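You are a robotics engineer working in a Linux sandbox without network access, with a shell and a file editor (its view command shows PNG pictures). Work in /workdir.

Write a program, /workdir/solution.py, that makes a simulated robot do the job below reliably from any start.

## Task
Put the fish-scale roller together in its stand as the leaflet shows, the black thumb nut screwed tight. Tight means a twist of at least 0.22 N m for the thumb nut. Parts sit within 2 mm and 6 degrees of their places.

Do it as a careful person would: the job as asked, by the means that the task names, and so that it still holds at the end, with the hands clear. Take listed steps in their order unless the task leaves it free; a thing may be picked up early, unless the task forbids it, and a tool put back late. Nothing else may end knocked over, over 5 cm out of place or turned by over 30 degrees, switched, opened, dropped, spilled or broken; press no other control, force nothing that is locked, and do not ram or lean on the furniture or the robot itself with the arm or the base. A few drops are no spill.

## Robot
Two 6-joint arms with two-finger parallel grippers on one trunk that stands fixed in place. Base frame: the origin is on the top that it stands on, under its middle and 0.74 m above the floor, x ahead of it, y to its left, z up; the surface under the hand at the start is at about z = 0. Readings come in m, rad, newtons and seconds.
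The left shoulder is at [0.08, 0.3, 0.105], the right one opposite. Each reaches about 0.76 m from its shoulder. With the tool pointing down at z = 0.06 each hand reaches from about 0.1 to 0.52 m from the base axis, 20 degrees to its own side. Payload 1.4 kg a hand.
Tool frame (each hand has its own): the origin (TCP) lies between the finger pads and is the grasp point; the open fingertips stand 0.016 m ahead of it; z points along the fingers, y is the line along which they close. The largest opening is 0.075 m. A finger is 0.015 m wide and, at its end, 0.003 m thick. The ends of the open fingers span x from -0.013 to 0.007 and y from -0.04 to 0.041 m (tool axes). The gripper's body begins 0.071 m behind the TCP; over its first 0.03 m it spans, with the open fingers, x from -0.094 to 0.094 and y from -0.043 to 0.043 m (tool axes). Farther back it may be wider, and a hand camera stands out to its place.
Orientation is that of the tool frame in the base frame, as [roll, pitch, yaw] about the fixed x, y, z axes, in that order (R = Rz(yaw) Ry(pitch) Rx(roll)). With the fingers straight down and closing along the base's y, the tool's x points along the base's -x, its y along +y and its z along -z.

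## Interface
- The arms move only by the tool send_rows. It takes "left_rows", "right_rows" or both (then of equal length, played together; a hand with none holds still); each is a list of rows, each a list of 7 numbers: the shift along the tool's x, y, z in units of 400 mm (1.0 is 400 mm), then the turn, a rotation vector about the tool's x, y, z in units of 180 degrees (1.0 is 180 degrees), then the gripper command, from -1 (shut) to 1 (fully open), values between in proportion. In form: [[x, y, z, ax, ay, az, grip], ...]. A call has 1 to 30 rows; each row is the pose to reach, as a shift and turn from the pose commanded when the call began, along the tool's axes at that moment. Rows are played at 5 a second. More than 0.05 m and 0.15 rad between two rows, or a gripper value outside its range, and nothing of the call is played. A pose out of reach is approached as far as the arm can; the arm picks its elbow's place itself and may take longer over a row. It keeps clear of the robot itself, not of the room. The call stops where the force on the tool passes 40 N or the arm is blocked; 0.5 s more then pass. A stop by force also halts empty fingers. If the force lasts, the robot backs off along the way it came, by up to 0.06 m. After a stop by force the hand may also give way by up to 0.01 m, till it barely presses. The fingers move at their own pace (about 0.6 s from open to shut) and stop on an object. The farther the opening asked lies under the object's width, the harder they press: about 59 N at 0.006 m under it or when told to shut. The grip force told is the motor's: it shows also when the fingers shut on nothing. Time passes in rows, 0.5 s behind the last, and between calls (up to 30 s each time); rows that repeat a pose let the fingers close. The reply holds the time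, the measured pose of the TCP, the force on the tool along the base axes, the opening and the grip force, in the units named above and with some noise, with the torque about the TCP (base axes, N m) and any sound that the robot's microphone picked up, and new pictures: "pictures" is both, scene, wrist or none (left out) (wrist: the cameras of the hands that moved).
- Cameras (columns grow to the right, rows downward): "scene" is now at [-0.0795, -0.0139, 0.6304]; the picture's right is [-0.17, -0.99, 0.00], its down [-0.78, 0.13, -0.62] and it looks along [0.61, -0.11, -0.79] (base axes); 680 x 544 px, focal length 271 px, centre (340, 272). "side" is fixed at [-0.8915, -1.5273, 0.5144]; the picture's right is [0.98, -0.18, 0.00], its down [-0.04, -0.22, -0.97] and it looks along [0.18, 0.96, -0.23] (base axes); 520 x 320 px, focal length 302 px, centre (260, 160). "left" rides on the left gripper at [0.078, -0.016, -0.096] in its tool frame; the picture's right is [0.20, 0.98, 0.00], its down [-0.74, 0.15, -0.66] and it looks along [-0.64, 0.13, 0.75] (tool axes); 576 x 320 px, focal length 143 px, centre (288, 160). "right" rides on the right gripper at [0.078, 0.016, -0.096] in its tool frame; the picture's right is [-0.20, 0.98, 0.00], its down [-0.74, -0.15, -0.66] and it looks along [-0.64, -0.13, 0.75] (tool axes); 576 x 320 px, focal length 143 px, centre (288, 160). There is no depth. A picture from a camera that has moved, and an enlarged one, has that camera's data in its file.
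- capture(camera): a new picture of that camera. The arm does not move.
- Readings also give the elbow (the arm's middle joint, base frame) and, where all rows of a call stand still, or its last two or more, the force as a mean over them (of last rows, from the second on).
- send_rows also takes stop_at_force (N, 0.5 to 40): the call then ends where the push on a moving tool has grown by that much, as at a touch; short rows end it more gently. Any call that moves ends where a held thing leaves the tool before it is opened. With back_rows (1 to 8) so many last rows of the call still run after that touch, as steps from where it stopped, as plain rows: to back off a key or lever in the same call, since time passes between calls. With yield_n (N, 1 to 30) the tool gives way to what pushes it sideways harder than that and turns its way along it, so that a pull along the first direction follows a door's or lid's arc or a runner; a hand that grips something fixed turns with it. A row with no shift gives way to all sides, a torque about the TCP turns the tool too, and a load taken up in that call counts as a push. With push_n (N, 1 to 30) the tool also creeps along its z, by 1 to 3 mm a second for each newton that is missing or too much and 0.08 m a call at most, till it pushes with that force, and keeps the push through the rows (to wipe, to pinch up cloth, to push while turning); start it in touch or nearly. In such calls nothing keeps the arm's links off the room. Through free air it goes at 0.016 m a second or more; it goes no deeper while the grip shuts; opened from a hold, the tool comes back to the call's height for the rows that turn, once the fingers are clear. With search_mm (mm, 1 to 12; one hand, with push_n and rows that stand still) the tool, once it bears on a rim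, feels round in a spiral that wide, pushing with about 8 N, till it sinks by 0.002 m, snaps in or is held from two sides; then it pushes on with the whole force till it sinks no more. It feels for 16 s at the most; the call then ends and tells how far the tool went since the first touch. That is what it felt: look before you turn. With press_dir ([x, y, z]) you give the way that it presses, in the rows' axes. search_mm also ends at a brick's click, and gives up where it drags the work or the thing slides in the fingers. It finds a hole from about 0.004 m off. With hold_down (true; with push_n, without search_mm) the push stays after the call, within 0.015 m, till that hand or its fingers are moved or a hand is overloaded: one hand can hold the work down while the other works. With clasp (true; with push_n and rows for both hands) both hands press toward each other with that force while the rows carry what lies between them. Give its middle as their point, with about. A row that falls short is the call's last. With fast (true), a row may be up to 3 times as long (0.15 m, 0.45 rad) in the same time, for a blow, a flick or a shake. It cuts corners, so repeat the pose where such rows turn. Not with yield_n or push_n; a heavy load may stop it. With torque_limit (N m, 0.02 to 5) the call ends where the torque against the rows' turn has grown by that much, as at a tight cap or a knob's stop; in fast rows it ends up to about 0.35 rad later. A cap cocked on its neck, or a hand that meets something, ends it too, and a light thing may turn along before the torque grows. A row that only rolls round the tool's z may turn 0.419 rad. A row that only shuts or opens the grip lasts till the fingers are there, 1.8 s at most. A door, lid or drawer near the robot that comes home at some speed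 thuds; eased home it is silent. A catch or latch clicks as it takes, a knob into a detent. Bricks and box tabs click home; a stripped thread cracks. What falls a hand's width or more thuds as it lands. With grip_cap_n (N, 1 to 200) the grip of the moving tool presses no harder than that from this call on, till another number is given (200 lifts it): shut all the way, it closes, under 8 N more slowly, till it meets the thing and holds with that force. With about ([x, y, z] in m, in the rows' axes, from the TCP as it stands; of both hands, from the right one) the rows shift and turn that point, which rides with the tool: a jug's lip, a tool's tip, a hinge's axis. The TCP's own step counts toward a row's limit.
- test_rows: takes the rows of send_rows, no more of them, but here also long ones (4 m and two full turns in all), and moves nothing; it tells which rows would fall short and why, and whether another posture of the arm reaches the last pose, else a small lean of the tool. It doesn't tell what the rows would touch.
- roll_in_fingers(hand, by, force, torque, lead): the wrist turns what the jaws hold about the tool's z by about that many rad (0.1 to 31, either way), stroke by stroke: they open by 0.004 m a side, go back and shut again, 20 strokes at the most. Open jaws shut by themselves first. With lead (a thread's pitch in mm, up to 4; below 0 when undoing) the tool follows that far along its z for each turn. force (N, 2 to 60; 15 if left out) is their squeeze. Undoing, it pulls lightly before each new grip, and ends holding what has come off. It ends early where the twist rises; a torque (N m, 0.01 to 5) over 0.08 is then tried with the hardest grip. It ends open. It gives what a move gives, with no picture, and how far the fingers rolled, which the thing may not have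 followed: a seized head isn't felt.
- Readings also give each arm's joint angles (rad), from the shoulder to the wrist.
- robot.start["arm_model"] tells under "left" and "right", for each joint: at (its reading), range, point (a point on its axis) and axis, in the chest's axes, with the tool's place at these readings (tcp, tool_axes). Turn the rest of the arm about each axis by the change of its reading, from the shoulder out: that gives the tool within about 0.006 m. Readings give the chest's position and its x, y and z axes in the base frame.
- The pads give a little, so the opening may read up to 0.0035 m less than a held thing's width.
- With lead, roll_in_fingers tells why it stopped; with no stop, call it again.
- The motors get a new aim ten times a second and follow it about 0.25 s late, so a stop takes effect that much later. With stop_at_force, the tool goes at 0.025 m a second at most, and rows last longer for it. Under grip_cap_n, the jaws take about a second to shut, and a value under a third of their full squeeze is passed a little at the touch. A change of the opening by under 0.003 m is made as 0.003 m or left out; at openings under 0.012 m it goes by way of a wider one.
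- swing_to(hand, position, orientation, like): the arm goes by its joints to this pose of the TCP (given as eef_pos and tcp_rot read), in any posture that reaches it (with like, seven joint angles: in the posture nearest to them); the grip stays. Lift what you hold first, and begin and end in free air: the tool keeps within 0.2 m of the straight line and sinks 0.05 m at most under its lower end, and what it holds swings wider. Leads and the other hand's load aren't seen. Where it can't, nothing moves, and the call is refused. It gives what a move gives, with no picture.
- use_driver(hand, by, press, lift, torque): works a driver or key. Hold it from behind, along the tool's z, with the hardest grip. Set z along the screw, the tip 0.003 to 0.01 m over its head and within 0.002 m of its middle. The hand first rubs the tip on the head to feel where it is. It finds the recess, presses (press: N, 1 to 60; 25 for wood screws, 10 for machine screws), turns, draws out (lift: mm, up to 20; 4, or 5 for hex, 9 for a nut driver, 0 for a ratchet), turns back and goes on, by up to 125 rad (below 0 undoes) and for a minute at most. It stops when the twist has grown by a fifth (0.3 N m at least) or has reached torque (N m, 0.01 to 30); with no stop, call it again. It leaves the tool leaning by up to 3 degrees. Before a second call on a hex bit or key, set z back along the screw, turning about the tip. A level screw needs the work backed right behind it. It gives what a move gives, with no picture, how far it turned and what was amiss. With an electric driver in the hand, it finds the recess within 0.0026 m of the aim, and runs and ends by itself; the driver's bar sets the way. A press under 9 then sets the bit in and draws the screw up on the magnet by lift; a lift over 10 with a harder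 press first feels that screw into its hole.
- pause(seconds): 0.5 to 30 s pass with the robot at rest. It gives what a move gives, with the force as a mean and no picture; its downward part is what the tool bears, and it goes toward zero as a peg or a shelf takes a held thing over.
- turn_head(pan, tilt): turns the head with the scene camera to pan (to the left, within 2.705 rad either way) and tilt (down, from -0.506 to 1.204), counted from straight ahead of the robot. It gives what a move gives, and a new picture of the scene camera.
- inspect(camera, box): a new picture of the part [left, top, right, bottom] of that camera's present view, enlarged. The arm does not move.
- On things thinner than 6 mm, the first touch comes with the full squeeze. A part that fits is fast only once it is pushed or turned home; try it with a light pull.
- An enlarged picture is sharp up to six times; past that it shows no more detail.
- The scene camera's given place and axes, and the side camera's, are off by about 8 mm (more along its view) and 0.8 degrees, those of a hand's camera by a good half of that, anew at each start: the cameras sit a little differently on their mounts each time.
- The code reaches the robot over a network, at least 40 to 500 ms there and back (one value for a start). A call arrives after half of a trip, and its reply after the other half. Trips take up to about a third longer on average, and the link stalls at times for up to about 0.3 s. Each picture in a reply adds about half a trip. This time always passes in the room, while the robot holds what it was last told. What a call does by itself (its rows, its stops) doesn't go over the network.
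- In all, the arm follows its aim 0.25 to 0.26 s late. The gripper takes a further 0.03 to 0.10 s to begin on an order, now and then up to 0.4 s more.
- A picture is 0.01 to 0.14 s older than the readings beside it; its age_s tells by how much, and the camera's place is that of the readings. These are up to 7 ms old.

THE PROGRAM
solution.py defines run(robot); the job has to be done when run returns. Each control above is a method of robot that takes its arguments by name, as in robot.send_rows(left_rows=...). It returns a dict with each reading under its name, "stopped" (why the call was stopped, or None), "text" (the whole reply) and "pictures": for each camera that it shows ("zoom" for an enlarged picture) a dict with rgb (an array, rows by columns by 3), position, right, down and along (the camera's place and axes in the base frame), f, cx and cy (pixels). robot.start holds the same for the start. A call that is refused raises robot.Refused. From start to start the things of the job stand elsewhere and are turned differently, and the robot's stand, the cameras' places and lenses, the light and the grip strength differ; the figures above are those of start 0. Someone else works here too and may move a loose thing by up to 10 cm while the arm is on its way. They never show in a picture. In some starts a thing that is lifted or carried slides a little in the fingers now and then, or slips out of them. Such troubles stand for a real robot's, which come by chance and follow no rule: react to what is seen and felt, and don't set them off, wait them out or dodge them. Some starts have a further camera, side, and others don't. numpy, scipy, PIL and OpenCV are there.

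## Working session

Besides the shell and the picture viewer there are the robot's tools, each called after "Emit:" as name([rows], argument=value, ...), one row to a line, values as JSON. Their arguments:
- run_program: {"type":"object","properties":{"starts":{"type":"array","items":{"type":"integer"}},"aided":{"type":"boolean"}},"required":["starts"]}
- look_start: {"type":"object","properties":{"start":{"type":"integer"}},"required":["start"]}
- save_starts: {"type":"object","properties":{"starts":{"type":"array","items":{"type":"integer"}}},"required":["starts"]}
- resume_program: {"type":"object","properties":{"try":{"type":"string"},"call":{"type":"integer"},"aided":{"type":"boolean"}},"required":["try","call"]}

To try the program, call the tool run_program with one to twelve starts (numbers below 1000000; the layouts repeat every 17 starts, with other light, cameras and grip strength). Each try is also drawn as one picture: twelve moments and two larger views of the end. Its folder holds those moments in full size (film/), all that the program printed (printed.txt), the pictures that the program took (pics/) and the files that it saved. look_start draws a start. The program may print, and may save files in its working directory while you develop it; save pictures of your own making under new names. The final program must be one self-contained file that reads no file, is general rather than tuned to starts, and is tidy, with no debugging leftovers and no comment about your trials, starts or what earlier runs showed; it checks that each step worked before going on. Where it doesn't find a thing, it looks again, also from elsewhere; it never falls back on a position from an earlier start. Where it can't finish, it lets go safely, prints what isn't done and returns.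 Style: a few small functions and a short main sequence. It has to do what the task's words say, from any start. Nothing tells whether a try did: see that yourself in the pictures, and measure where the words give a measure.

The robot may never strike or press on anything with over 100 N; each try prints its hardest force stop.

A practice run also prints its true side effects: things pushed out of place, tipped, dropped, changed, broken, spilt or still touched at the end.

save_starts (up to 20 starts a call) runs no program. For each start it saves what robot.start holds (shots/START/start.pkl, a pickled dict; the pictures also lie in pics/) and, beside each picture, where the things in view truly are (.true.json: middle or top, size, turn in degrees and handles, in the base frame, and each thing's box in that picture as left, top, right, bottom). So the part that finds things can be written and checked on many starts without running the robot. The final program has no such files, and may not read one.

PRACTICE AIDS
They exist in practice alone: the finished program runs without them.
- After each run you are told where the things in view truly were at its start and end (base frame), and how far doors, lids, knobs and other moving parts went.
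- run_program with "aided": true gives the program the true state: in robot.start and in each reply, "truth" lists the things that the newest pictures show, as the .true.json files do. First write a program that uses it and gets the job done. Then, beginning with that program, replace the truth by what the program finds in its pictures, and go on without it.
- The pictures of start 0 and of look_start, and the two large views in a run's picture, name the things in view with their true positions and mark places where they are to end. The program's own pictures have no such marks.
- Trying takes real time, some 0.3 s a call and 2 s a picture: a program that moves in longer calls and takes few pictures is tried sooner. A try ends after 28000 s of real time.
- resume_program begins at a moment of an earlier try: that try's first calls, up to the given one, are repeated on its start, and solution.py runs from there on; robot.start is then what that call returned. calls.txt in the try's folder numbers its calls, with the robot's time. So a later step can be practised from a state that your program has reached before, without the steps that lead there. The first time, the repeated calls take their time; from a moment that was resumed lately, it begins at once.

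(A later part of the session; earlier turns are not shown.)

Emit:
run_program(starts=[246,247,248,249,250,251,252,253,254,255,256,257], aided=false)

```text
start 246: the program ran to its end; ended at 1575 s after 1020 calls; force stops 0; side effects: none; picture: runs/043_start246/film.png
truly, at the start (base frame, m): roller stand middle [0.334, 0.237, 0.023], turned -152.0 degrees; roller handle middle [0.548, -0.076, 0.055], turned -99.0 degrees; stitch disc middle [0.365, -0.174, 0.022], turned -95.0 degrees; narrow spacer middle [0.309, -0.064, 0.023], turned -95.0 degrees; scale drum middle [0.189, -0.132, 0.027], turned 174.0 degrees; wide spacer middle [0.239, -0.223, 0.019], turned -151.0 degrees; stitch disc middle [0.374, -0.069, 0.022], turned -95.0 degrees; thumb nut middle [0.123, -0.094, 0.01], turned -64.0 degrees; roller pan middle [0.349, -0.127, 0.016], turned -95.0 degrees; sprinkles jar middle [0.194, -0.564, 0.035], turned -103.0 degrees; leaflet middle [0.685, 0.059, 0.133], turned -98.0 degrees; pond cake middle [0.521, 0.186, -0.221], turned -98.0 degrees; garnish pan middle [0.475, -0.13, -0.247], turned -98.0 degrees
truly, at the end (base frame, m): roller stand middle [0.334, 0.237, 0.023], turned -152.0 degrees; roller handle middle [0.334, 0.237, 0.094], turned -63.0 degrees; stitch disc middle [0.333, 0.237, 0.161], turned -53.0 degrees; scale drum middle [0.333, 0.237, 0.128], turned -119.0 degrees; wide spacer middle [0.333, 0.237, 0.149], turned -166.0 degrees; stitch disc middle [0.333, 0.237, 0.101], turned 1.0 degrees; thumb nut middle [0.334, 0.237, 0.175], turned -9.0 degrees; sprinkles jar middle [0.194, -0.564, 0.035], turned -103.0 degrees
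The roller is together, its thumb nut tightened with about 0.46 N m.

start 247: the program ran to its end; ended at 1570 s after 1056 calls; force stops 0; side effects: none; picture: runs/043_start247/film.png
truly, at the start (base frame, m): roller stand middle [0.332, 0.243, 0.023], turned 180.0 degrees; roller handle middle [0.449, -0.015, 0.086], turned 134.0 degrees; stitch disc middle [0.298, -0.121, 0.022], turned -104.0 degrees; narrow spacer middle [0.261, -0.003, 0.023], turned -104.0 degrees; scale drum middle [0.232, -0.067, 0.021], turned 50.0 degrees; wide spacer middle [0.151, -0.116, 0.016], turned 143.0 degrees; stitch disc middle [0.324, -0.019, 0.022], turned -104.0 degrees; thumb nut middle [0.219, -0.153, 0.019], turned 173.0 degrees; roller pan middle [0.29, -0.072, 0.016], turned -104.0 degrees; leaflet middle [0.658, 0.105, 0.133], turned -96.0 degrees; sprinkles jar middle [0.157, -0.563, 0.035], turned -105.0 degrees; garnish pan middle [0.452, -0.139, -0.247], turned -100.0 degrees
truly, at the end (base frame, m): roller stand middle [0.332, 0.243, 0.023], turned 179.0 degrees; roller handle middle [0.332, 0.243, 0.094], turned 179.0 degrees; stitch disc middle [0.332, 0.243, 0.101], turned 6.0 degrees; scale drum middle [0.332, 0.243, 0.128], turned 60.0 degrees; wide spacer middle [0.332, 0.243, 0.149], turned -76.0 degrees; stitch disc middle [0.332, 0.243, 0.161], turned -49.0 degrees; thumb nut middle [0.332, 0.243, 0.175], turned -120.0 degrees; sprinkles jar middle [0.157, -0.563, 0.035], turned -105.0 degrees
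The roller is together, its thumb nut tightened with about 0.49 N m.

start 248: the program ran to its end; ended at 1677 s after 1040 calls; force stops 0; side effects: none; picture: runs/043_start248/film.png
truly, at the start (base frame, m): roller stand middle [0.193, 0.142, 0.023], turned -158.0 degrees; roller handle middle [0.46, -0.087, 0.086], turned -84.0 degrees; stitch disc middle [0.321, -0.157, 0.022], turned -102.0 degrees; narrow spacer middle [0.278, -0.041, 0.023], turned -102.0 degrees; scale drum middle [0.232, -0.152, 0.021], turned 119.0 degrees; wide spacer middle [0.118, -0.036, 0.008], turned 1.0 degrees; stitch disc middle [0.342, -0.054, 0.022], turned -102.0 degrees; thumb nut middle [0.094, -0.118, 0.01], turned 55.0 degrees; roller pan middle [0.31, -0.109, 0.016], turned -102.0 degrees; leaflet middle [0.656, 0.178, 0.133], turned -101.0 degrees; sprinkles jar middle [0.125, -0.561, 0.035], turned -107.0 degrees; garnish pan middle [0.43, -0.144, -0.247], turned -102.0 degrees
truly, at the end (base frame, m): roller stand middle [0.193, 0.142, 0.023], turned -158.0 degrees; roller handle middle [0.192, 0.142, 0.094], turned -69.0 degrees; stitch disc middle [0.192, 0.142, 0.101], turned -97.0 degrees; scale drum middle [0.192, 0.142, 0.128], turned 87.0 degrees; wide spacer middle [0.192, 0.142, 0.149], turned -83.0 degrees; stitch disc middle [0.192, 0.142, 0.161], turned -81.0 degrees; thumb nut middle [0.192, 0.142, 0.175], turned 85.0 degrees; sprinkles jar middle [0.125, -0.561, 0.035], turned -107.0 degrees
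The roller is together, its thumb nut tightened with about 0.38 N m.

start 249: the program ran to its end; ended at 1568 s after 1032 calls; force stops 0; side effects: none; picture: runs/043_start249/film.png
truly, at the start (base frame, m): roller stand middle [0.282, 0.282, 0.023], turned -125.0 degrees; roller handle middle [0.269, -0.155, 0.09], turned -101.0 degrees; stitch disc middle [0.333, -0.154, 0.022], turned -99.0 degrees; narrow spacer middle [0.285, -0.04, 0.023], turned -99.0 degrees; scale drum middle [0.143, -0.033, 0.013], turned 68.0 degrees; wide spacer middle [0.141, -0.202, 0.017], turned 143.0 degrees; stitch disc middle [0.349, -0.05, 0.022], turned -99.0 degrees; thumb nut middle [0.182, -0.116, 0.018], turned -3.0 degrees; roller pan middle [0.32, -0.106, 0.016], turned -99.0 degrees; leaflet middle [0.664, 0.11, 0.133], turned -98.0 degrees; sprinkles jar middle [0.155, -0.566, 0.035], turned -104.0 degrees
truly, at the end (base frame, m): roller stand middle [0.282, 0.282, 0.023], turned -125.0 degrees; roller handle middle [0.282, 0.282, 0.094], turned -125.0 degrees; stitch disc middle [0.282, 0.282, 0.161], turned -47.0 degrees; narrow spacer middle [0.282, 0.282, 0.11], turned -16.0 degrees; scale drum middle [0.282, 0.281, 0.128], turned -122.0 degrees; wide spacer middle [0.282, 0.282, 0.149], turned -77.0 degrees; stitch disc middle [0.282, 0.282, 0.101], turned 46.0 degrees; thumb nut middle [0.282, 0.282, 0.175], turned -12.0 degrees; sprinkles jar middle [0.155, -0.566, 0.035], turned -104.0 degrees
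The roller is together, its thumb nut tightened with about 0.36 N m.

start 250: the program ran to its end; ended at 1718 s after 1072 calls; force stops 0; side effects: none; picture: runs/043_start250/film.png
truly, at the start (base frame, m): roller stand middle [0.236, 0.151, 0.023], turned 143.0 degrees; roller handle middle [0.474, -0.135, 0.09], turned -168.0 degrees; stitch disc middle [0.387, -0.118, 0.022], turned -77.0 degrees; narrow spacer middle [0.3, -0.03, 0.023], turned -77.0 degrees; scale drum middle [0.194, -0.16, 0.021], turned 172.0 degrees; wide spacer middle [0.299, -0.171, 0.016], turned 10.0 degrees; stitch disc middle [0.364, -0.016, 0.022], turned -77.0 degrees; thumb nut middle [0.116, -0.077, 0.01], turned -142.0 degrees; leaflet middle [0.561, 0.307, 0.133], turned -78.0 degrees; roller pan middle [0.358, -0.079, 0.016], turned -77.0 degrees; sprinkles jar middle [0.375, -0.567, 0.035], turned -82.0 degrees
truly, at the end (base frame, m): roller stand middle [0.236, 0.151, 0.023], turned 143.0 degrees; roller handle middle [0.236, 0.151, 0.094], turned -128.0 degrees; stitch disc middle [0.236, 0.151, 0.101], turned -102.0 degrees; scale drum middle [0.236, 0.151, 0.128], turned -58.0 degrees; wide spacer middle [0.236, 0.151, 0.149], turned 7.0 degrees; stitch disc middle [0.236, 0.151, 0.161], turned -67.0 degrees; thumb nut middle [0.236, 0.151, 0.175], turned -113.0 degrees; sprinkles jar middle [0.375, -0.567, 0.035], turned -82.0 degrees; leaflet middle [0.561, 0.307, 0.133], turned -78.0 degrees
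The roller is together, its thumb nut tightened with about 0.46 N m.

start 251: the program ran to its end; ended at 1503 s after 1096 calls; force stops 0; side effects: none; picture: runs/043_start251/film.png
truly, at the start (base frame, m): roller stand middle [0.237, 0.145, 0.023], turned 48.0 degrees; roller handle middle [0.46, -0.227, 0.09], turned 78.0 degrees; stitch disc middle [0.357, -0.218, 0.022], turned -89.0 degrees; narrow spacer middle [0.29, -0.114, 0.023], turned -89.0 degrees; scale drum middle [0.195, -0.067, 0.027], turned 140.0 degrees; wide spacer middle [0.15, -0.283, 0.008], turned 7.0 degrees; stitch disc middle [0.355, -0.113, 0.022], turned -89.0 degrees; thumb nut middle [0.123, -0.146, 0.01], turned -103.0 degrees; roller pan middle [0.336, -0.173, 0.016], turned -89.0 degrees; leaflet middle [0.609, 0.181, 0.133], turned -95.0 degrees; garnish pan middle [0.461, -0.182, -0.247], turned -89.0 degrees; sprinkles jar middle [0.253, -0.655, 0.035], turned -94.0 degrees
truly, at the end (base frame, m): roller stand middle [0.237, 0.145, 0.023], turned 48.0 degrees; roller handle middle [0.236, 0.145, 0.094], turned 47.0 degrees; stitch disc middle [0.236, 0.144, 0.161], turned 3.0 degrees; scale drum middle [0.236, 0.144, 0.128], turned -105.0 degrees; wide spacer middle [0.236, 0.144, 0.149], turned -96.0 degrees; stitch disc middle [0.237, 0.144, 0.101], turned 6.0 degrees; thumb nut middle [0.236, 0.145, 0.175], turned -58.0 degrees; sprinkles jar middle [0.253, -0.655, 0.035], turned -94.0 degrees; roller pan middle [0.336, -0.174, 0.016], turned -89.0 degrees
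The roller is together, its thumb nut tightened with about 0.44 N m.

start 252: the program ran to its end; ended at 1542 s after 1031 calls; force stops 0; side effects: none; picture: runs/043_start252/film.png
truly, at the start (base frame, m): roller stand middle [0.235, 0.142, 0.023], turned 106.0 degrees; roller handle middle [0.469, -0.042, 0.086], turned -21.0 degrees; stitch disc middle [0.353, -0.116, 0.022], turned -86.0 degrees; narrow spacer middle [0.281, -0.016, 0.023], turned -86.0 degrees; scale drum middle [0.153, -0.115, 0.02], turned 118.0 degrees; wide spacer middle [0.254, -0.183, 0.019], turned -36.0 degrees; stitch disc middle [0.346, -0.011, 0.022], turned -86.0 degrees; thumb nut middle [0.288, -0.121, 0.018], turned -86.0 degrees; leaflet middle [0.624, 0.244, 0.133], turned -90.0 degrees; roller pan middle [0.33, -0.073, 0.016], turned -86.0 degrees; sprinkles jar middle [0.317, -0.589, 0.035], turned -92.0 degrees
truly, at the end (base frame, m): roller stand middle [0.235, 0.142, 0.023], turned 106.0 degrees; roller handle middle [0.236, 0.141, 0.094], turned -74.0 degrees; stitch disc middle [0.236, 0.141, 0.101], turned -107.0 degrees; scale drum middle [0.236, 0.141, 0.128], turned -127.0 degrees; wide spacer middle [0.236, 0.141, 0.149], turned -60.0 degrees; stitch disc middle [0.236, 0.141, 0.161], turned -145.0 degrees; thumb nut middle [0.236, 0.141, 0.175], turned -105.0 degrees; sprinkles jar middle [0.317, -0.589, 0.035], turned -92.0 degrees
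The roller is together, its thumb nut tightened with about 0.43 N m.

start 253: the program ran to its end; ended at 1404 s after 1007 calls; force stops 0; side effects: none; picture: runs/043_start253/film.png
truly, at the start (base frame, m): roller stand middle [0.26, 0.172, 0.023], turned -64.0 degrees; roller handle middle [0.449, -0.144, 0.09], turned -18.0 degrees; stitch disc middle [0.352, -0.248, 0.022], turned -94.0 degrees; narrow spacer middle [0.294, -0.139, 0.023], turned -94.0 degrees; scale drum middle [0.181, -0.225, 0.026], turned -22.0 degrees; wide spacer middle [0.193, -0.325, 0.008], turned 55.0 degrees; stitch disc middle [0.358, -0.143, 0.022], turned -94.0 degrees; thumb nut middle [0.1, -0.123, 0.01], turned -147.0 degrees; roller pan middle [0.334, -0.201, 0.016], turned -94.0 degrees; leaflet middle [0.653, 0.084, 0.133], turned -92.0 degrees; sprinkles jar middle [0.213, -0.675, 0.035], turned -99.0 degrees
truly, at the end (base frame, m): roller stand middle [0.26, 0.172, 0.023], turned -64.0 degrees; roller handle middle [0.26, 0.172, 0.094], turned 25.0 degrees; stitch disc middle [0.26, 0.172, 0.161], turned -128.0 degrees; scale drum middle [0.26, 0.172, 0.128], turned 74.0 degrees; wide spacer middle [0.26, 0.172, 0.149], turned -154.0 degrees; stitch disc middle [0.26, 0.172, 0.101], turned -36.0 degrees; thumb nut middle [0.26, 0.172, 0.175], turned -99.0 degrees; sprinkles jar middle [0.213, -0.675, 0.035], turned -99.0 degrees; roller pan middle [0.335, -0.202, 0.016], turned -94.0 degrees
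The roller is together, its thumb nut tightened with about 0.41 N m.

start 254: the program ran to its end; ended at 1723 s after 1170 calls; force stops 0; side effects: none; picture: runs/043_start254/film.png
truly, at the start (base frame, m): roller stand middle [0.241, 0.12, 0.023], turned 55.0 degrees; roller handle middle [0.503, -0.119, 0.016], turned -4.0 degrees; stitch disc middle [0.297, -0.183, 0.022], turned -94.0 degrees; narrow spacer middle [0.239, -0.074, 0.023], turned -94.0 degrees; scale drum middle [0.078, -0.106, 0.013], turned 179.0 degrees; wide spacer middle [0.231, -0.13, 0.016], turned 113.0 degrees; stitch disc middle [0.304, -0.078, 0.022], turned -94.0 degrees; thumb nut middle [0.111, -0.037, 0.014], turned -30.0 degrees; roller pan middle [0.28, -0.137, 0.016], turned -94.0 degrees; leaflet middle [0.583, 0.113, 0.133], turned -93.0 degrees; garnish pan middle [0.403, -0.167, -0.247], turned -94.0 degrees; sprinkles jar middle [0.157, -0.622, 0.035], turned -99.0 degrees
truly, at the end (base frame, m): roller stand middle [0.241, 0.12, 0.023], turned 55.0 degrees; roller handle middle [0.24, 0.119, 0.094], turned 54.0 degrees; stitch disc middle [0.241, 0.119, 0.161], turned -104.0 degrees; scale drum middle [0.24, 0.119, 0.128], turned -76.0 degrees; wide spacer middle [0.241, 0.119, 0.149], turned 82.0 degrees; stitch disc middle [0.241, 0.119, 0.101], turned -35.0 degrees; thumb nut middle [0.24, 0.119, 0.175], turned -145.0 degrees; sprinkles jar middle [0.157, -0.622, 0.035], turned -99.0 degrees; roller pan middle [0.28, -0.137, 0.016], turned -94.0 degrees
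The roller is together, its thumb nut tightened with about 0.45 N m.

start 255: the program ran to its end; ended at 1577 s after 1099 calls; force stops 0; side effects: none; picture: runs/043_start255/film.png
truly, at the start (base frame, m): roller stand middle [0.311, 0.22, 0.023], turned -114.0 degrees; roller handle middle [0.484, -0.083, 0.086], turned -97.0 degrees; stitch disc middle [0.35, -0.19, 0.022], turned -95.0 degrees; narrow spacer middle [0.295, -0.08, 0.023], turned -95.0 degrees; scale drum middle [0.207, -0.1, 0.021], turned 101.0 degrees; wide spacer middle [0.173, -0.02, 0.016], turned -167.0 degrees; stitch disc middle [0.36, -0.085, 0.022], turned -95.0 degrees; thumb nut middle [0.216, -0.232, 0.019], turned 117.0 degrees; roller pan middle [0.334, -0.143, 0.016], turned -95.0 degrees; leaflet middle [0.651, 0.102, 0.133], turned -83.0 degrees; sprinkles jar middle [0.301, -0.608, 0.035], turned -93.0 degrees; pond cake middle [0.495, 0.188, -0.221], turned -88.0 degrees; garnish pan middle [0.503, -0.132, -0.247], turned -88.0 degrees; fin pan middle [0.486, 0.508, -0.226], turned -88.0 degrees
truly, at the end (base frame, m): roller stand middle [0.311, 0.22, 0.023], turned -114.0 degrees; roller handle middle [0.311, 0.22, 0.094], turned -25.0 degrees; stitch disc middle [0.311, 0.22, 0.101], turned -114.0 degrees; scale drum middle [0.311, 0.22, 0.128], turned 78.0 degrees; wide spacer middle [0.31, 0.22, 0.149], turned -2.0 degrees; stitch disc middle [0.31, 0.22, 0.161], turned -68.0 degrees; thumb nut middle [0.311, 0.22, 0.175], turned -165.0 degrees; sprinkles jar middle [0.301, -0.608, 0.035], turned -93.0 degrees; roller pan middle [0.334, -0.143, 0.016], turned -95.0 degrees
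The roller is together, its thumb nut tightened with about 0.46 N m.

start 256: the program ran to its end; ended at 1649 s after 1059 calls; force stops 0; side effects: none; picture: runs/043_start256/film.png
truly, at the start (base frame, m): roller stand middle [0.148, 0.059, 0.023], turned -76.0 degrees; roller handle middle [0.504, -0.048, 0.086], turned 19.0 degrees; stitch disc middle [0.439, -0.174, 0.022], turned -59.0 degrees; narrow spacer middle [0.33, -0.117, 0.023], turned -59.0 degrees; scale drum middle [0.184, -0.141, 0.013], turned 140.0 degrees; wide spacer middle [0.307, -0.328, 0.016], turned 132.0 degrees; stitch disc middle [0.386, -0.084, 0.022], turned -59.0 degrees; thumb nut middle [0.244, -0.327, 0.01], turned 10.0 degrees; leaflet middle [0.475, 0.32, 0.133], turned -59.0 degrees; roller pan middle [0.399, -0.146, 0.016], turned -59.0 degrees; sprinkles jar middle [0.568, -0.604, 0.035], turned -64.0 degrees; garnish pan middle [0.512, -0.09, -0.247], turned -59.0 degrees
truly, at the end (base frame, m): roller stand middle [0.148, 0.059, 0.023], turned -76.0 degrees; roller handle middle [0.147, 0.059, 0.094], turned 14.0 degrees; stitch disc middle [0.147, 0.058, 0.101], turned -78.0 degrees; scale drum middle [0.147, 0.058, 0.128], turned -145.0 degrees; wide spacer middle [0.147, 0.058, 0.149], turned -34.0 degrees; stitch disc middle [0.147, 0.058, 0.161], turned -101.0 degrees; thumb nut middle [0.147, 0.059, 0.175], turned 155.0 degrees; leaflet middle [0.475, 0.32, 0.133], turned -59.0 degrees; sprinkles jar middle [0.568, -0.604, 0.035], turned -64.0 degrees
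The roller is together, its thumb nut tightened with about 0.42 N m.

start 257: the program ran to its end; ended at 2158 s after 1247 calls; force stops 0; side effects: none; picture: runs/043_start257/film.png
truly, at the start (base frame, m): roller stand middle [0.223, 0.208, 0.023], turned 0.0 degrees; roller handle middle [0.542, -0.137, 0.017], turned 1.0 degrees; stitch disc middle [0.348, -0.202, 0.022], turned -89.0 degrees; narrow spacer middle [0.282, -0.098, 0.023], turned -89.0 degrees; scale drum middle [0.148, -0.214, 0.02], turned -71.0 degrees; wide spacer middle [0.133, -0.146, 0.008], turned 171.0 degrees; stitch disc middle [0.347, -0.097, 0.022], turned -89.0 degrees; thumb nut middle [0.114, -0.074, 0.01], turned 81.0 degrees; roller pan middle [0.327, -0.157, 0.016], turned -89.0 degrees; leaflet middle [0.621, 0.152, 0.133], turned -87.0 degrees; sprinkles jar middle [0.243, -0.638, 0.035], turned -94.0 degrees; pond cake middle [0.449, 0.154, -0.221], turned -89.0 degrees; garnish pan middle [0.452, -0.166, -0.247], turned -89.0 degrees
truly, at the end (base frame, m): roller stand middle [0.223, 0.208, 0.023], turned 0.0 degrees; roller handle middle [0.222, 0.208, 0.094], turned -180.0 degrees; stitch disc middle [0.223, 0.208, 0.101], turned -86.0 degrees; scale drum middle [0.223, 0.208, 0.128], turned 71.0 degrees; wide spacer middle [0.223, 0.209, 0.149], turned -79.0 degrees; stitch disc middle [0.222, 0.208, 0.161], turned -65.0 degrees; thumb nut middle [0.222, 0.208, 0.175], turned 160.0 degrees; sprinkles jar middle [0.243, -0.638, 0.035], turned -94.0 degrees; roller pan middle [0.328, -0.157, 0.016], turned -89.0 degrees
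The roller is together, its thumb nut tightened with about 0.42 N m.
```

Emit:
run_program(starts=[258,259,260,261,262,263,264,266,271,274,275,279], aided=false)

```text
start 258: the program ran to its end; ended at 1824 s after 1171 calls; force stops 0; side effects: none; picture: runs/044_start258/film.png
truly, at the start (base frame, m): roller stand middle [0.221, 0.172, 0.023], turned -23.0 degrees; roller handle middle [0.566, 0.039, 0.016], turned 13.0 degrees; stitch disc middle [0.388, -0.12, 0.022], turned -77.0 degrees; narrow spacer middle [0.301, -0.032, 0.023], turned -77.0 degrees; scale drum middle [0.24, -0.245, 0.02], turned -5.0 degrees; wide spacer middle [0.293, -0.2, 0.02], turned 100.0 degrees; stitch disc middle [0.364, -0.017, 0.022], turned -77.0 degrees; thumb nut middle [0.131, -0.034, 0.01], turned -49.0 degrees; leaflet middle [0.58, 0.273, 0.133], turned -79.0 degrees; roller pan middle [0.358, -0.08, 0.016], turned -77.0 degrees; sprinkles jar middle [0.379, -0.568, 0.035], turned -82.0 degrees; pond cake middle [0.41, 0.25, -0.221], turned -77.0 degrees; garnish pan middle [0.482, -0.062, -0.247], turned -77.0 degrees
truly, at the end (base frame, m): roller stand middle [0.221, 0.172, 0.023], turned -23.0 degrees; roller handle middle [0.221, 0.171, 0.094], turned -24.0 degrees; stitch disc middle [0.221, 0.171, 0.101], turned -126.0 degrees; scale drum middle [0.221, 0.171, 0.128], turned 131.0 degrees; wide spacer middle [0.221, 0.171, 0.149], turned 119.0 degrees; stitch disc middle [0.221, 0.172, 0.161], turned -98.0 degrees; thumb nut middle [0.221, 0.171, 0.175], turned 41.0 degrees; sprinkles jar middle [0.379, -0.568, 0.035], turned -82.0 degrees
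The roller is together, its thumb nut tightened with about 0.41 N m.

start 259: the program ran to its end; ended at 1370 s after 1005 calls; force stops 0; side effects: none; picture: runs/044_start259/film.png
truly, at the start (base frame, m): roller stand middle [0.221, 0.152, 0.023], turned 113.0 degrees; roller handle middle [0.463, 0.019, 0.09], turned 47.0 degrees; stitch disc middle [0.365, -0.124, 0.022], turned -89.0 degrees; narrow spacer middle [0.298, -0.02, 0.023], turned -89.0 degrees; scale drum middle [0.233, -0.095, 0.026], turned 52.0 degrees; wide spacer middle [0.165, -0.117, 0.008], turned 128.0 degrees; stitch disc middle [0.363, -0.019, 0.022], turned -89.0 degrees; thumb nut middle [0.197, -0.217, 0.01], turned 50.0 degrees; roller pan middle [0.344, -0.08, 0.016], turned -89.0 degrees; leaflet middle [0.626, 0.145, 0.133], turned -78.0 degrees; sprinkles jar middle [0.331, -0.574, 0.035], turned -88.0 degrees
truly, at the end (base frame, m): roller stand middle [0.221, 0.152, 0.023], turned 113.0 degrees; roller handle middle [0.221, 0.152, 0.094], turned 23.0 degrees; stitch disc middle [0.221, 0.152, 0.101], turned -77.0 degrees; scale drum middle [0.221, 0.152, 0.128], turned 26.0 degrees; wide spacer middle [0.221, 0.152, 0.149], turned -105.0 degrees; stitch disc middle [0.22, 0.152, 0.161], turned -70.0 degrees; thumb nut middle [0.221, 0.152, 0.175], turned 16.0 degrees; sprinkles jar middle [0.331, -0.574, 0.035], turned -88.0 degrees
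The roller is together, its thumb nut tightened with about 0.38 N m.

start 260: the program ran to its end; ended at 1521 s after 1005 calls; force stops 0; side effects: none; picture: runs/044_start260/film.png
truly, at the start (base frame, m): roller stand middle [0.219, 0.135, 0.023], turned -97.0 degrees; roller handle middle [0.421, -0.1, 0.09], turned -124.0 degrees; stitch disc middle [0.346, -0.235, 0.022], turned -96.0 degrees; narrow spacer middle [0.292, -0.124, 0.023], turned -96.0 degrees; scale drum middle [0.141, -0.068, 0.013], turned -143.0 degrees; wide spacer middle [0.128, -0.166, 0.008], turned -53.0 degrees; stitch disc middle [0.357, -0.13, 0.022], turned -96.0 degrees; thumb nut middle [0.187, -0.187, 0.019], turned 56.0 degrees; roller pan middle [0.331, -0.188, 0.016], turned -96.0 degrees; leaflet middle [0.654, 0.135, 0.133], turned -102.0 degrees; sprinkles jar middle [0.19, -0.656, 0.035], turned -101.0 degrees
truly, at the end (base frame, m): roller stand middle [0.219, 0.135, 0.023], turned -98.0 degrees; roller handle middle [0.219, 0.134, 0.094], turned -99.0 degrees; stitch disc middle [0.218, 0.134, 0.161], turned -47.0 degrees; narrow spacer middle [0.219, 0.135, 0.11], turned -149.0 degrees; scale drum middle [0.219, 0.135, 0.128], turned -32.0 degrees; wide spacer middle [0.219, 0.135, 0.149], turned -4.0 degrees; stitch disc middle [0.219, 0.134, 0.101], turned -58.0 degrees; thumb nut middle [0.219, 0.134, 0.175], turned 96.0 degrees; sprinkles jar middle [0.19, -0.656, 0.035], turned -101.0 degrees; roller pan middle [0.331, -0.188, 0.016], turned -96.0 degrees
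The roller is together, its thumb nut tightened with about 0.42 N m.

start 261: the program ran to its end; ended at 1540 s after 1056 calls; force stops 0; side effects: none; picture: runs/044_start261/film.png
truly, at the start (base frame, m): roller stand middle [0.263, 0.157, 0.023], turned 11.0 degrees; roller handle middle [0.392, -0.167, 0.09], turned 62.0 degrees; stitch disc middle [0.332, -0.166, 0.022], turned -83.0 degrees; narrow spacer middle [0.254, -0.071, 0.023], turned -83.0 degrees; scale drum middle [0.139, -0.184, 0.022], turned 73.0 degrees; wide spacer middle [0.127, -0.093, 0.015], turned -122.0 degrees; stitch disc middle [0.318, -0.062, 0.022], turned -83.0 degrees; thumb nut middle [0.22, -0.22, 0.018], turned 64.0 degrees; roller pan middle [0.306, -0.124, 0.016], turned -83.0 degrees; leaflet middle [0.601, 0.12, 0.133], turned -84.0 degrees; sprinkles jar middle [0.295, -0.635, 0.035], turned -91.0 degrees; garnish pan middle [0.476, -0.151, -0.247], turned -86.0 degrees
truly, at the end (base frame, m): roller stand middle [0.263, 0.157, 0.023], turned 11.0 degrees; roller handle middle [0.263, 0.156, 0.094], turned 100.0 degrees; stitch disc middle [0.263, 0.156, 0.161], turned -74.0 degrees; scale drum middle [0.263, 0.156, 0.128], turned 161.0 degrees; wide spacer middle [0.263, 0.156, 0.149], turned -27.0 degrees; stitch disc middle [0.263, 0.156, 0.101], turned -118.0 degrees; thumb nut middle [0.263, 0.156, 0.175], turned 115.0 degrees; sprinkles jar middle [0.295, -0.635, 0.035], turned -91.0 degrees; roller pan middle [0.305, -0.123, 0.016], turned -83.0 degrees
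The roller is together, its thumb nut tightened with about 0.39 N m.

start 262: the program ran to its end; ended at 674 s after 395 calls; force stops 0; side effects: roller handle is still touched; picture: runs/044_start262/film.png
truly, at the start (base frame, m): roller stand middle [0.223, 0.312, 0.023], turned -105.0 degrees; roller handle middle [0.553, -0.165, 0.016], turned -87.0 degrees; stitch disc middle [0.349, -0.136, 0.022], turned -90.0 degrees; narrow spacer middle [0.284, -0.031, 0.023], turned -90.0 degrees; scale drum middle [0.267, -0.14, 0.021], turned -111.0 degrees; wide spacer middle [0.129, -0.084, 0.008], turned -107.0 degrees; stitch disc middle [0.349, -0.031, 0.022], turned -90.0 degrees; thumb nut middle [0.272, -0.221, 0.014], turned 138.0 degrees; leaflet middle [0.607, 0.191, 0.133], turned -88.0 degrees; roller pan middle [0.329, -0.091, 0.016], turned -90.0 degrees; sprinkles jar middle [0.24, -0.571, 0.035], turned -95.0 degrees
truly, at the end (base frame, m): roller stand middle [0.231, 0.248, 0.023], turned -104.0 degrees; roller handle middle [0.161, -0.456, 0.17], turned -164.0 degrees; stitch disc middle [0.349, -0.136, 0.022], turned -90.0 degrees; narrow spacer middle [0.284, -0.031, 0.023], turned -90.0 degrees; scale drum middle [0.267, -0.14, 0.021], turned -111.0 degrees; wide spacer middle [0.129, -0.084, 0.008], turned -107.0 degrees; stitch disc middle [0.349, -0.031, 0.022], turned -90.0 degrees; thumb nut middle [0.272, -0.221, 0.014], turned 138.0 degrees; sprinkles jar middle [0.24, -0.571, 0.035], turned -95.0 degrees
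Stopped, as there is no place to lay the handle down: the handle is not in its place, the lower stitch disc is not in its place, the narrow spacer is not in its place, the scale drum is not in its place, the wide spacer is not in its place, the upper stitch disc is not in its place, the thumb nut is not in its place, the thumb nut is not tight

start 263: the program ran to its end; ended at 1618 s after 1096 calls; force stops 0; side effects: none; picture: runs/044_start263/film.png
truly, at the start (base frame, m): roller stand middle [0.334, 0.237, 0.023], turned -152.0 degrees; roller handle middle [0.548, -0.076, 0.055], turned -99.0 degrees; stitch disc middle [0.365, -0.174, 0.022], turned -95.0 degrees; narrow spacer middle [0.309, -0.064, 0.023], turned -95.0 degrees; scale drum middle [0.189, -0.132, 0.027], turned 174.0 degrees; wide spacer middle [0.239, -0.223, 0.019], turned -151.0 degrees; stitch disc middle [0.374, -0.069, 0.022], turned -95.0 degrees; thumb nut middle [0.123, -0.094, 0.01], turned -64.0 degrees; roller pan middle [0.349, -0.127, 0.016], turned -95.0 degrees; sprinkles jar middle [0.194, -0.564, 0.035], turned -103.0 degrees; leaflet middle [0.685, 0.059, 0.133], turned -98.0 degrees
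truly, at the end (base frame, m): roller stand middle [0.334, 0.237, 0.023], turned -152.0 degrees; roller handle middle [0.334, 0.237, 0.094], turned -63.0 degrees; stitch disc middle [0.334, 0.237, 0.101], turned -54.0 degrees; scale drum middle [0.334, 0.237, 0.128], turned -121.0 degrees; wide spacer middle [0.334, 0.237, 0.149], turned -163.0 degrees; stitch disc middle [0.334, 0.237, 0.161], turned -41.0 degrees; thumb nut middle [0.334, 0.237, 0.175], turned 31.0 degrees; sprinkles jar middle [0.194, -0.564, 0.035], turned -103.0 degrees
The roller is together, its thumb nut tightened with about 0.42 N m.

start 264: the program ran to its end; ended at 1389 s after 983 calls; force stops 0; side effects: none; picture: runs/044_start264/film.png
truly, at the start (base frame, m): roller stand middle [0.332, 0.243, 0.023], turned 180.0 degrees; roller handle middle [0.449, -0.015, 0.086], turned 134.0 degrees; stitch disc middle [0.298, -0.121, 0.022], turned -104.0 degrees; narrow spacer middle [0.261, -0.003, 0.023], turned -104.0 degrees; scale drum middle [0.232, -0.067, 0.021], turned 50.0 degrees; wide spacer middle [0.151, -0.116, 0.016], turned 143.0 degrees; stitch disc middle [0.324, -0.019, 0.022], turned -104.0 degrees; thumb nut middle [0.219, -0.153, 0.019], turned 173.0 degrees; roller pan middle [0.29, -0.072, 0.016], turned -104.0 degrees; leaflet middle [0.658, 0.105, 0.133], turned -96.0 degrees; sprinkles jar middle [0.157, -0.563, 0.035], turned -105.0 degrees
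truly, at the end (base frame, m): roller stand middle [0.332, 0.243, 0.023], turned 180.0 degrees; roller handle middle [0.331, 0.243, 0.094], turned 178.0 degrees; stitch disc middle [0.332, 0.242, 0.161], turned -97.0 degrees; narrow spacer middle [0.332, 0.242, 0.11], turned 22.0 degrees; scale drum middle [0.332, 0.242, 0.128], turned 63.0 degrees; wide spacer middle [0.332, 0.242, 0.149], turned -78.0 degrees; stitch disc middle [0.332, 0.242, 0.101], turned 11.0 degrees; thumb nut middle [0.331, 0.243, 0.175], turned -127.0 degrees; sprinkles jar middle [0.157, -0.563, 0.035], turned -105.0 degrees
The roller is together, its thumb nut tightened with about 0.42 N m.

start 266: the program ran to its end; ended at 1644 s after 1173 calls; force stops 0; side effects: none; picture: runs/044_start266/film.png
truly, at the start (base frame, m): roller stand middle [0.282, 0.282, 0.023], turned -125.0 degrees; roller handle middle [0.269, -0.155, 0.09], turned -101.0 degrees; stitch disc middle [0.333, -0.154, 0.022], turned -99.0 degrees; narrow spacer middle [0.285, -0.04, 0.023], turned -99.0 degrees; scale drum middle [0.143, -0.033, 0.013], turned 68.0 degrees; wide spacer middle [0.141, -0.202, 0.017], turned 143.0 degrees; stitch disc middle [0.349, -0.05, 0.022], turned -99.0 degrees; thumb nut middle [0.182, -0.116, 0.018], turned -3.0 degrees; roller pan middle [0.32, -0.106, 0.016], turned -99.0 degrees; leaflet middle [0.664, 0.11, 0.133], turned -98.0 degrees; sprinkles jar middle [0.155, -0.566, 0.035], turned -104.0 degrees; garnish pan middle [0.442, -0.136, -0.247], turned -99.0 degrees
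truly, at the end (base frame, m): roller stand middle [0.282, 0.282, 0.023], turned -125.0 degrees; roller handle middle [0.282, 0.281, 0.094], turned -126.0 degrees; stitch disc middle [0.282, 0.282, 0.161], turned -116.0 degrees; scale drum middle [0.282, 0.281, 0.128], turned -118.0 degrees; wide spacer middle [0.282, 0.281, 0.149], turned -143.0 degrees; stitch disc middle [0.282, 0.281, 0.101], turned 4.0 degrees; thumb nut middle [0.282, 0.281, 0.175], turned -37.0 degrees; sprinkles jar middle [0.155, -0.566, 0.035], turned -104.0 degrees
The roller is together, its thumb nut tightened with about 0.36 N m.

start 271: the program ran to its end; ended at 2050 s after 1128 calls; force stops 0; side effects: none; picture: runs/044_start271/film.png
truly, at the start (base frame, m): roller stand middle [0.241, 0.12, 0.023], turned 55.0 degrees; roller handle middle [0.503, -0.119, 0.016], turned -4.0 degrees; stitch disc middle [0.297, -0.183, 0.022], turned -94.0 degrees; narrow spacer middle [0.239, -0.074, 0.023], turned -94.0 degrees; scale drum middle [0.078, -0.106, 0.013], turned 179.0 degrees; wide spacer middle [0.231, -0.13, 0.016], turned 113.0 degrees; stitch disc middle [0.304, -0.078, 0.022], turned -94.0 degrees; thumb nut middle [0.111, -0.037, 0.014], turned -30.0 degrees; roller pan middle [0.28, -0.137, 0.016], turned -94.0 degrees; leaflet middle [0.583, 0.113, 0.133], turned -93.0 degrees; garnish pan middle [0.403, -0.167, -0.247], turned -94.0 degrees; sprinkles jar middle [0.157, -0.622, 0.035], turned -99.0 degrees
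truly, at the end (base frame, m): roller stand middle [0.241, 0.12, 0.023], turned 55.0 degrees; roller handle middle [0.24, 0.12, 0.094], turned -126.0 degrees; stitch disc middle [0.24, 0.12, 0.161], turned -108.0 degrees; scale drum middle [0.24, 0.12, 0.128], turned -80.0 degrees; wide spacer middle [0.24, 0.12, 0.149], turned 77.0 degrees; stitch disc middle [0.24, 0.12, 0.101], turned -35.0 degrees; thumb nut middle [0.24, 0.12, 0.175], turned -149.0 degrees; sprinkles jar middle [0.157, -0.622, 0.035], turned -99.0 degrees; roller pan middle [0.281, -0.136, 0.016], turned -94.0 degrees
The roller is together, its thumb nut tightened with about 0.47 N m.

start 274: the program ran to its end; ended at 1673 s after 1172 calls; force stops 0; side effects: none; picture: runs/044_start274/film.png
truly, at the start (base frame, m): roller stand middle [0.223, 0.208, 0.023], turned 0.0 degrees; roller handle middle [0.542, -0.137, 0.017], turned 1.0 degrees; stitch disc middle [0.348, -0.202, 0.022], turned -89.0 degrees; narrow spacer middle [0.282, -0.098, 0.023], turned -89.0 degrees; scale drum middle [0.148, -0.214, 0.02], turned -71.0 degrees; wide spacer middle [0.133, -0.146, 0.008], turned 171.0 degrees; stitch disc middle [0.347, -0.097, 0.022], turned -89.0 degrees; thumb nut middle [0.114, -0.074, 0.01], turned 81.0 degrees; roller pan middle [0.327, -0.157, 0.016], turned -89.0 degrees; leaflet middle [0.621, 0.152, 0.133], turned -87.0 degrees; sprinkles jar middle [0.243, -0.638, 0.035], turned -94.0 degrees
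truly, at the end (base frame, m): roller stand middle [0.223, 0.208, 0.023], turned 0.0 degrees; roller handle middle [0.223, 0.208, 0.094], turned 0.0 degrees; stitch disc middle [0.223, 0.208, 0.101], turned -90.0 degrees; narrow spacer middle [0.223, 0.208, 0.11], turned -35.0 degrees; scale drum middle [0.223, 0.208, 0.128], turned 68.0 degrees; wide spacer middle [0.223, 0.208, 0.149], turned -68.0 degrees; stitch disc middle [0.222, 0.208, 0.161], turned -49.0 degrees; thumb nut middle [0.223, 0.208, 0.175], turned 172.0 degrees; sprinkles jar middle [0.243, -0.638, 0.035], turned -94.0 degrees; roller pan middle [0.328, -0.157, 0.016], turned -89.0 degrees
The roller is together, its thumb nut tightened with about 0.41 N m.

start 275: the program ran to its end; ended at 1648 s after 1065 calls; force stops 0; side effects: none; picture: runs/044_start275/film.png
truly, at the start (base frame, m): roller stand middle [0.221, 0.172, 0.023], turned -23.0 degrees; roller handle middle [0.566, 0.039, 0.016], turned 13.0 degrees; stitch disc middle [0.388, -0.12, 0.022], turned -77.0 degrees; narrow spacer middle [0.301, -0.032, 0.023], turned -77.0 degrees; scale drum middle [0.24, -0.245, 0.02], turned -5.0 degrees; wide spacer middle [0.293, -0.2, 0.02], turned 100.0 degrees; stitch disc middle [0.364, -0.017, 0.022], turned -77.0 degrees; thumb nut middle [0.131, -0.034, 0.01], turned -49.0 degrees; leaflet middle [0.58, 0.273, 0.133], turned -79.0 degrees; roller pan middle [0.358, -0.08, 0.016], turned -77.0 degrees; sprinkles jar middle [0.379, -0.568, 0.035], turned -82.0 degrees; garnish pan middle [0.482, -0.062, -0.247], turned -77.0 degrees
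truly, at the end (base frame, m): roller stand middle [0.22, 0.172, 0.023], turned -24.0 degrees; roller handle middle [0.22, 0.172, 0.094], turned -24.0 degrees; stitch disc middle [0.22, 0.173, 0.101], turned -75.0 degrees; scale drum middle [0.22, 0.173, 0.128], turned 149.0 degrees; wide spacer middle [0.22, 0.173, 0.149], turned 70.0 degrees; stitch disc middle [0.22, 0.173, 0.161], turned -99.0 degrees; thumb nut middle [0.22, 0.172, 0.175], turned 43.0 degrees; sprinkles jar middle [0.379, -0.568, 0.035], turned -82.0 degrees
The roller is together, its thumb nut tightened with about 0.38 N m.

start 279: the program ran to its end; ended at 1577 s after 1121 calls; force stops 0; side effects: none; picture: runs/044_start279/film.png
truly, at the start (base frame, m): roller stand middle [0.223, 0.312, 0.023], turned -105.0 degrees; roller handle middle [0.553, -0.165, 0.016], turned -87.0 degrees; stitch disc middle [0.349, -0.136, 0.022], turned -90.0 degrees; narrow spacer middle [0.284, -0.031, 0.023], turned -90.0 degrees; scale drum middle [0.267, -0.14, 0.021], turned -111.0 degrees; wide spacer middle [0.129, -0.084, 0.008], turned -107.0 degrees; stitch disc middle [0.349, -0.031, 0.022], turned -90.0 degrees; thumb nut middle [0.272, -0.221, 0.014], turned 138.0 degrees; leaflet middle [0.607, 0.191, 0.133], turned -88.0 degrees; roller pan middle [0.329, -0.091, 0.016], turned -90.0 degrees; sprinkles jar middle [0.24, -0.571, 0.035], turned -95.0 degrees
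truly, at the end (base frame, m): roller stand middle [0.223, 0.312, 0.023], turned -105.0 degrees; roller handle middle [0.224, 0.311, 0.094], turned -16.0 degrees; stitch disc middle [0.224, 0.311, 0.101], turned -83.0 degrees; scale drum middle [0.223, 0.311, 0.128], turned -92.0 degrees; wide spacer middle [0.223, 0.311, 0.149], turned 75.0 degrees; stitch disc middle [0.223, 0.311, 0.161], turned -17.0 degrees; thumb nut middle [0.223, 0.311, 0.175], turned 166.0 degrees; sprinkles jar middle [0.24, -0.571, 0.035], turned -95.0 degrees
The roller is together, its thumb nut tightened with about 0.44 N m.
```

View /workdir/runs/044_start262/film.png

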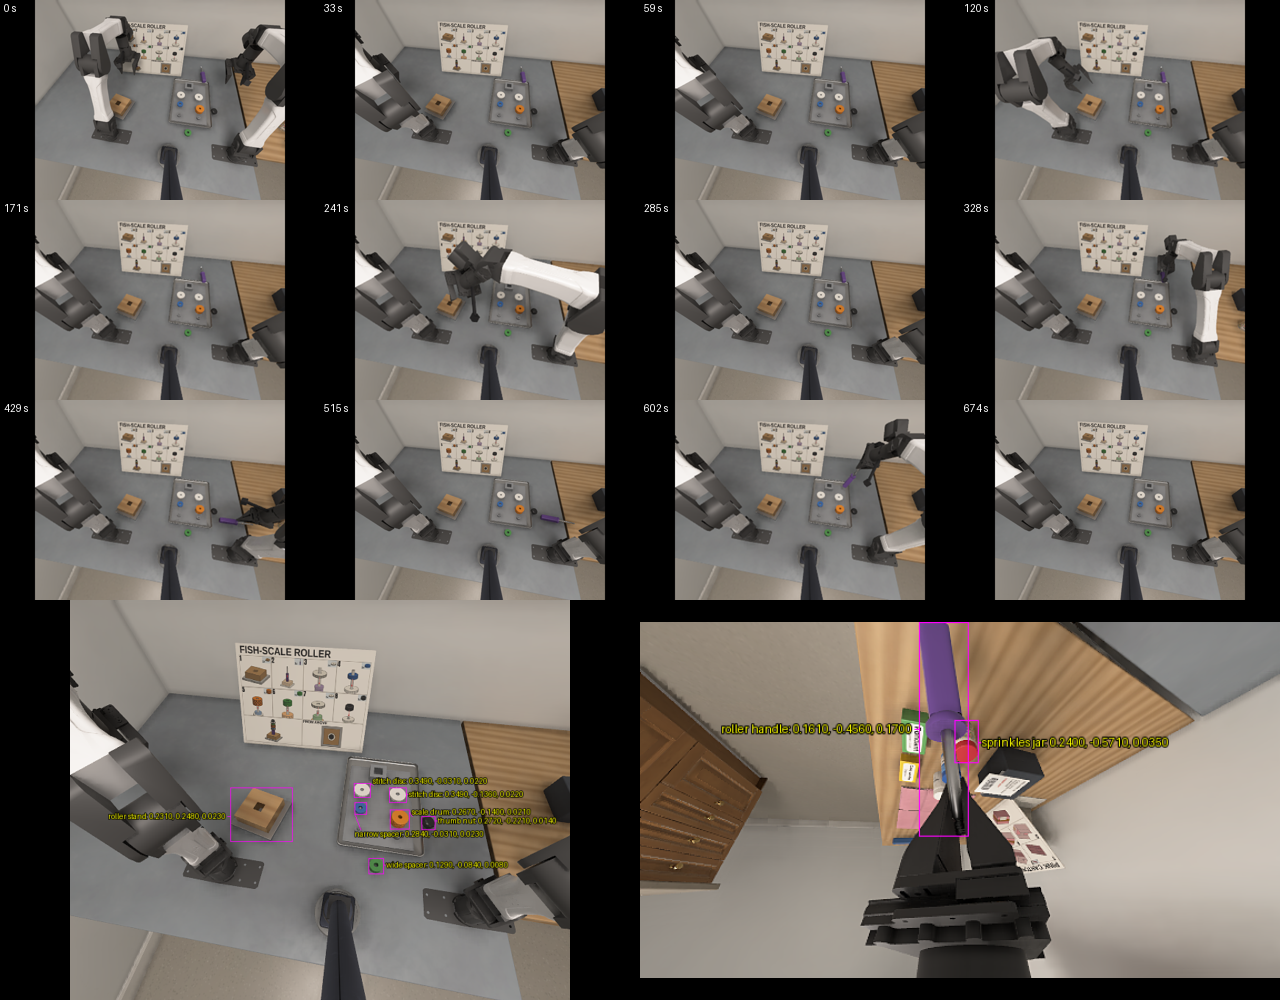

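```bash
cd /workdir; cp solution.py solution_044.py.bak; cp -r src src_044; ls runs/044_start262/pics | grep png | tail -50 | tr '\n' ' ' | sed 's/.png//g; s/_zoom//g'; echo; awk '$1>215' runs/044_start262/calls.txt | grep -v test | awk '{printf "%s:%s:%s ", $1,int($2),substr($4,1,4)}'
```

```text
314 315 316 317 318 320 321 322 323 324 325 331 334 338 343 357 358 363 364 365 366 367 368 369 370 371 378 385 386 387 389 390 391 392 393 394 395 402 409 410 411 412 413 414 415 416 417 418 425 433 
217:423:send 219:426:send 221:428:send 223:430:send 225:432:send 227:435:send 229:440:send 231:443:send 232:445:paus 233:446:swin 234:446:insp 235:447:insp 236:448:insp 237:448:capt 238:449:insp 239:456:insp 240:462:insp 241:463:insp 242:463:insp 243:464:insp 244:464:insp 245:465:insp 247:469:send 249:472:send 250:474:paus 251:474:insp 253:480:send 254:480:insp 256:485:send 257:486:insp 259:489:send 261:492:send 263:494:send 265:496:send 267:498:send 269:501:send 271:506:send 273:509:send 274:511:paus 275:512:swin 276:512:insp 277:513:insp 278:514:insp 279:514:capt 280:515:insp 281:520:insp 282:526:insp 283:532:insp 284:537:insp 285:543:insp 286:549:insp 287:550:insp 288:550:insp 289:551:insp 290:551:insp 291:552:insp 293:556:send 295:558:send 296:561:paus 297:561:insp 299:566:send 300:566:insp 302:572:send 303:572:insp 305:575:send 307:581:send 308:581:insp 310:587:send 312:590:send 314:592:send 316:594:send 318:596:send 320:602:send 321:602:insp 322:603:insp 324:610:send 325:612:paus 326:613:swin 327:613:insp 328:614:insp 329:614:insp 330:615:insp 331:615:insp 332:616:insp 333:616:insp 334:617:insp 335:617:insp 337:621:send 339:623:send 341:625:send 342:625:insp 344:628:send 346:630:send 348:632:send 349:633:insp 350:633:insp 351:634:insp 352:635:insp 353:635:insp 354:636:insp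 355:636:insp 356:637:insp 357:637:insp 358:638:insp 360:641:send 362:643:send 364:645:send 365:645:insp 367:649:send 369:651:send 371:653:send 372:653:insp 373:654:insp 374:654:insp 375:655:insp 376:656:insp 377:656:insp 378:657:insp 379:657:insp 380:658:insp 381:658:insp 383:661:send 385:664:send 387:666:send 388:666:insp 390:669:send 392:671:send 394:673:send 395:674:insp 
```

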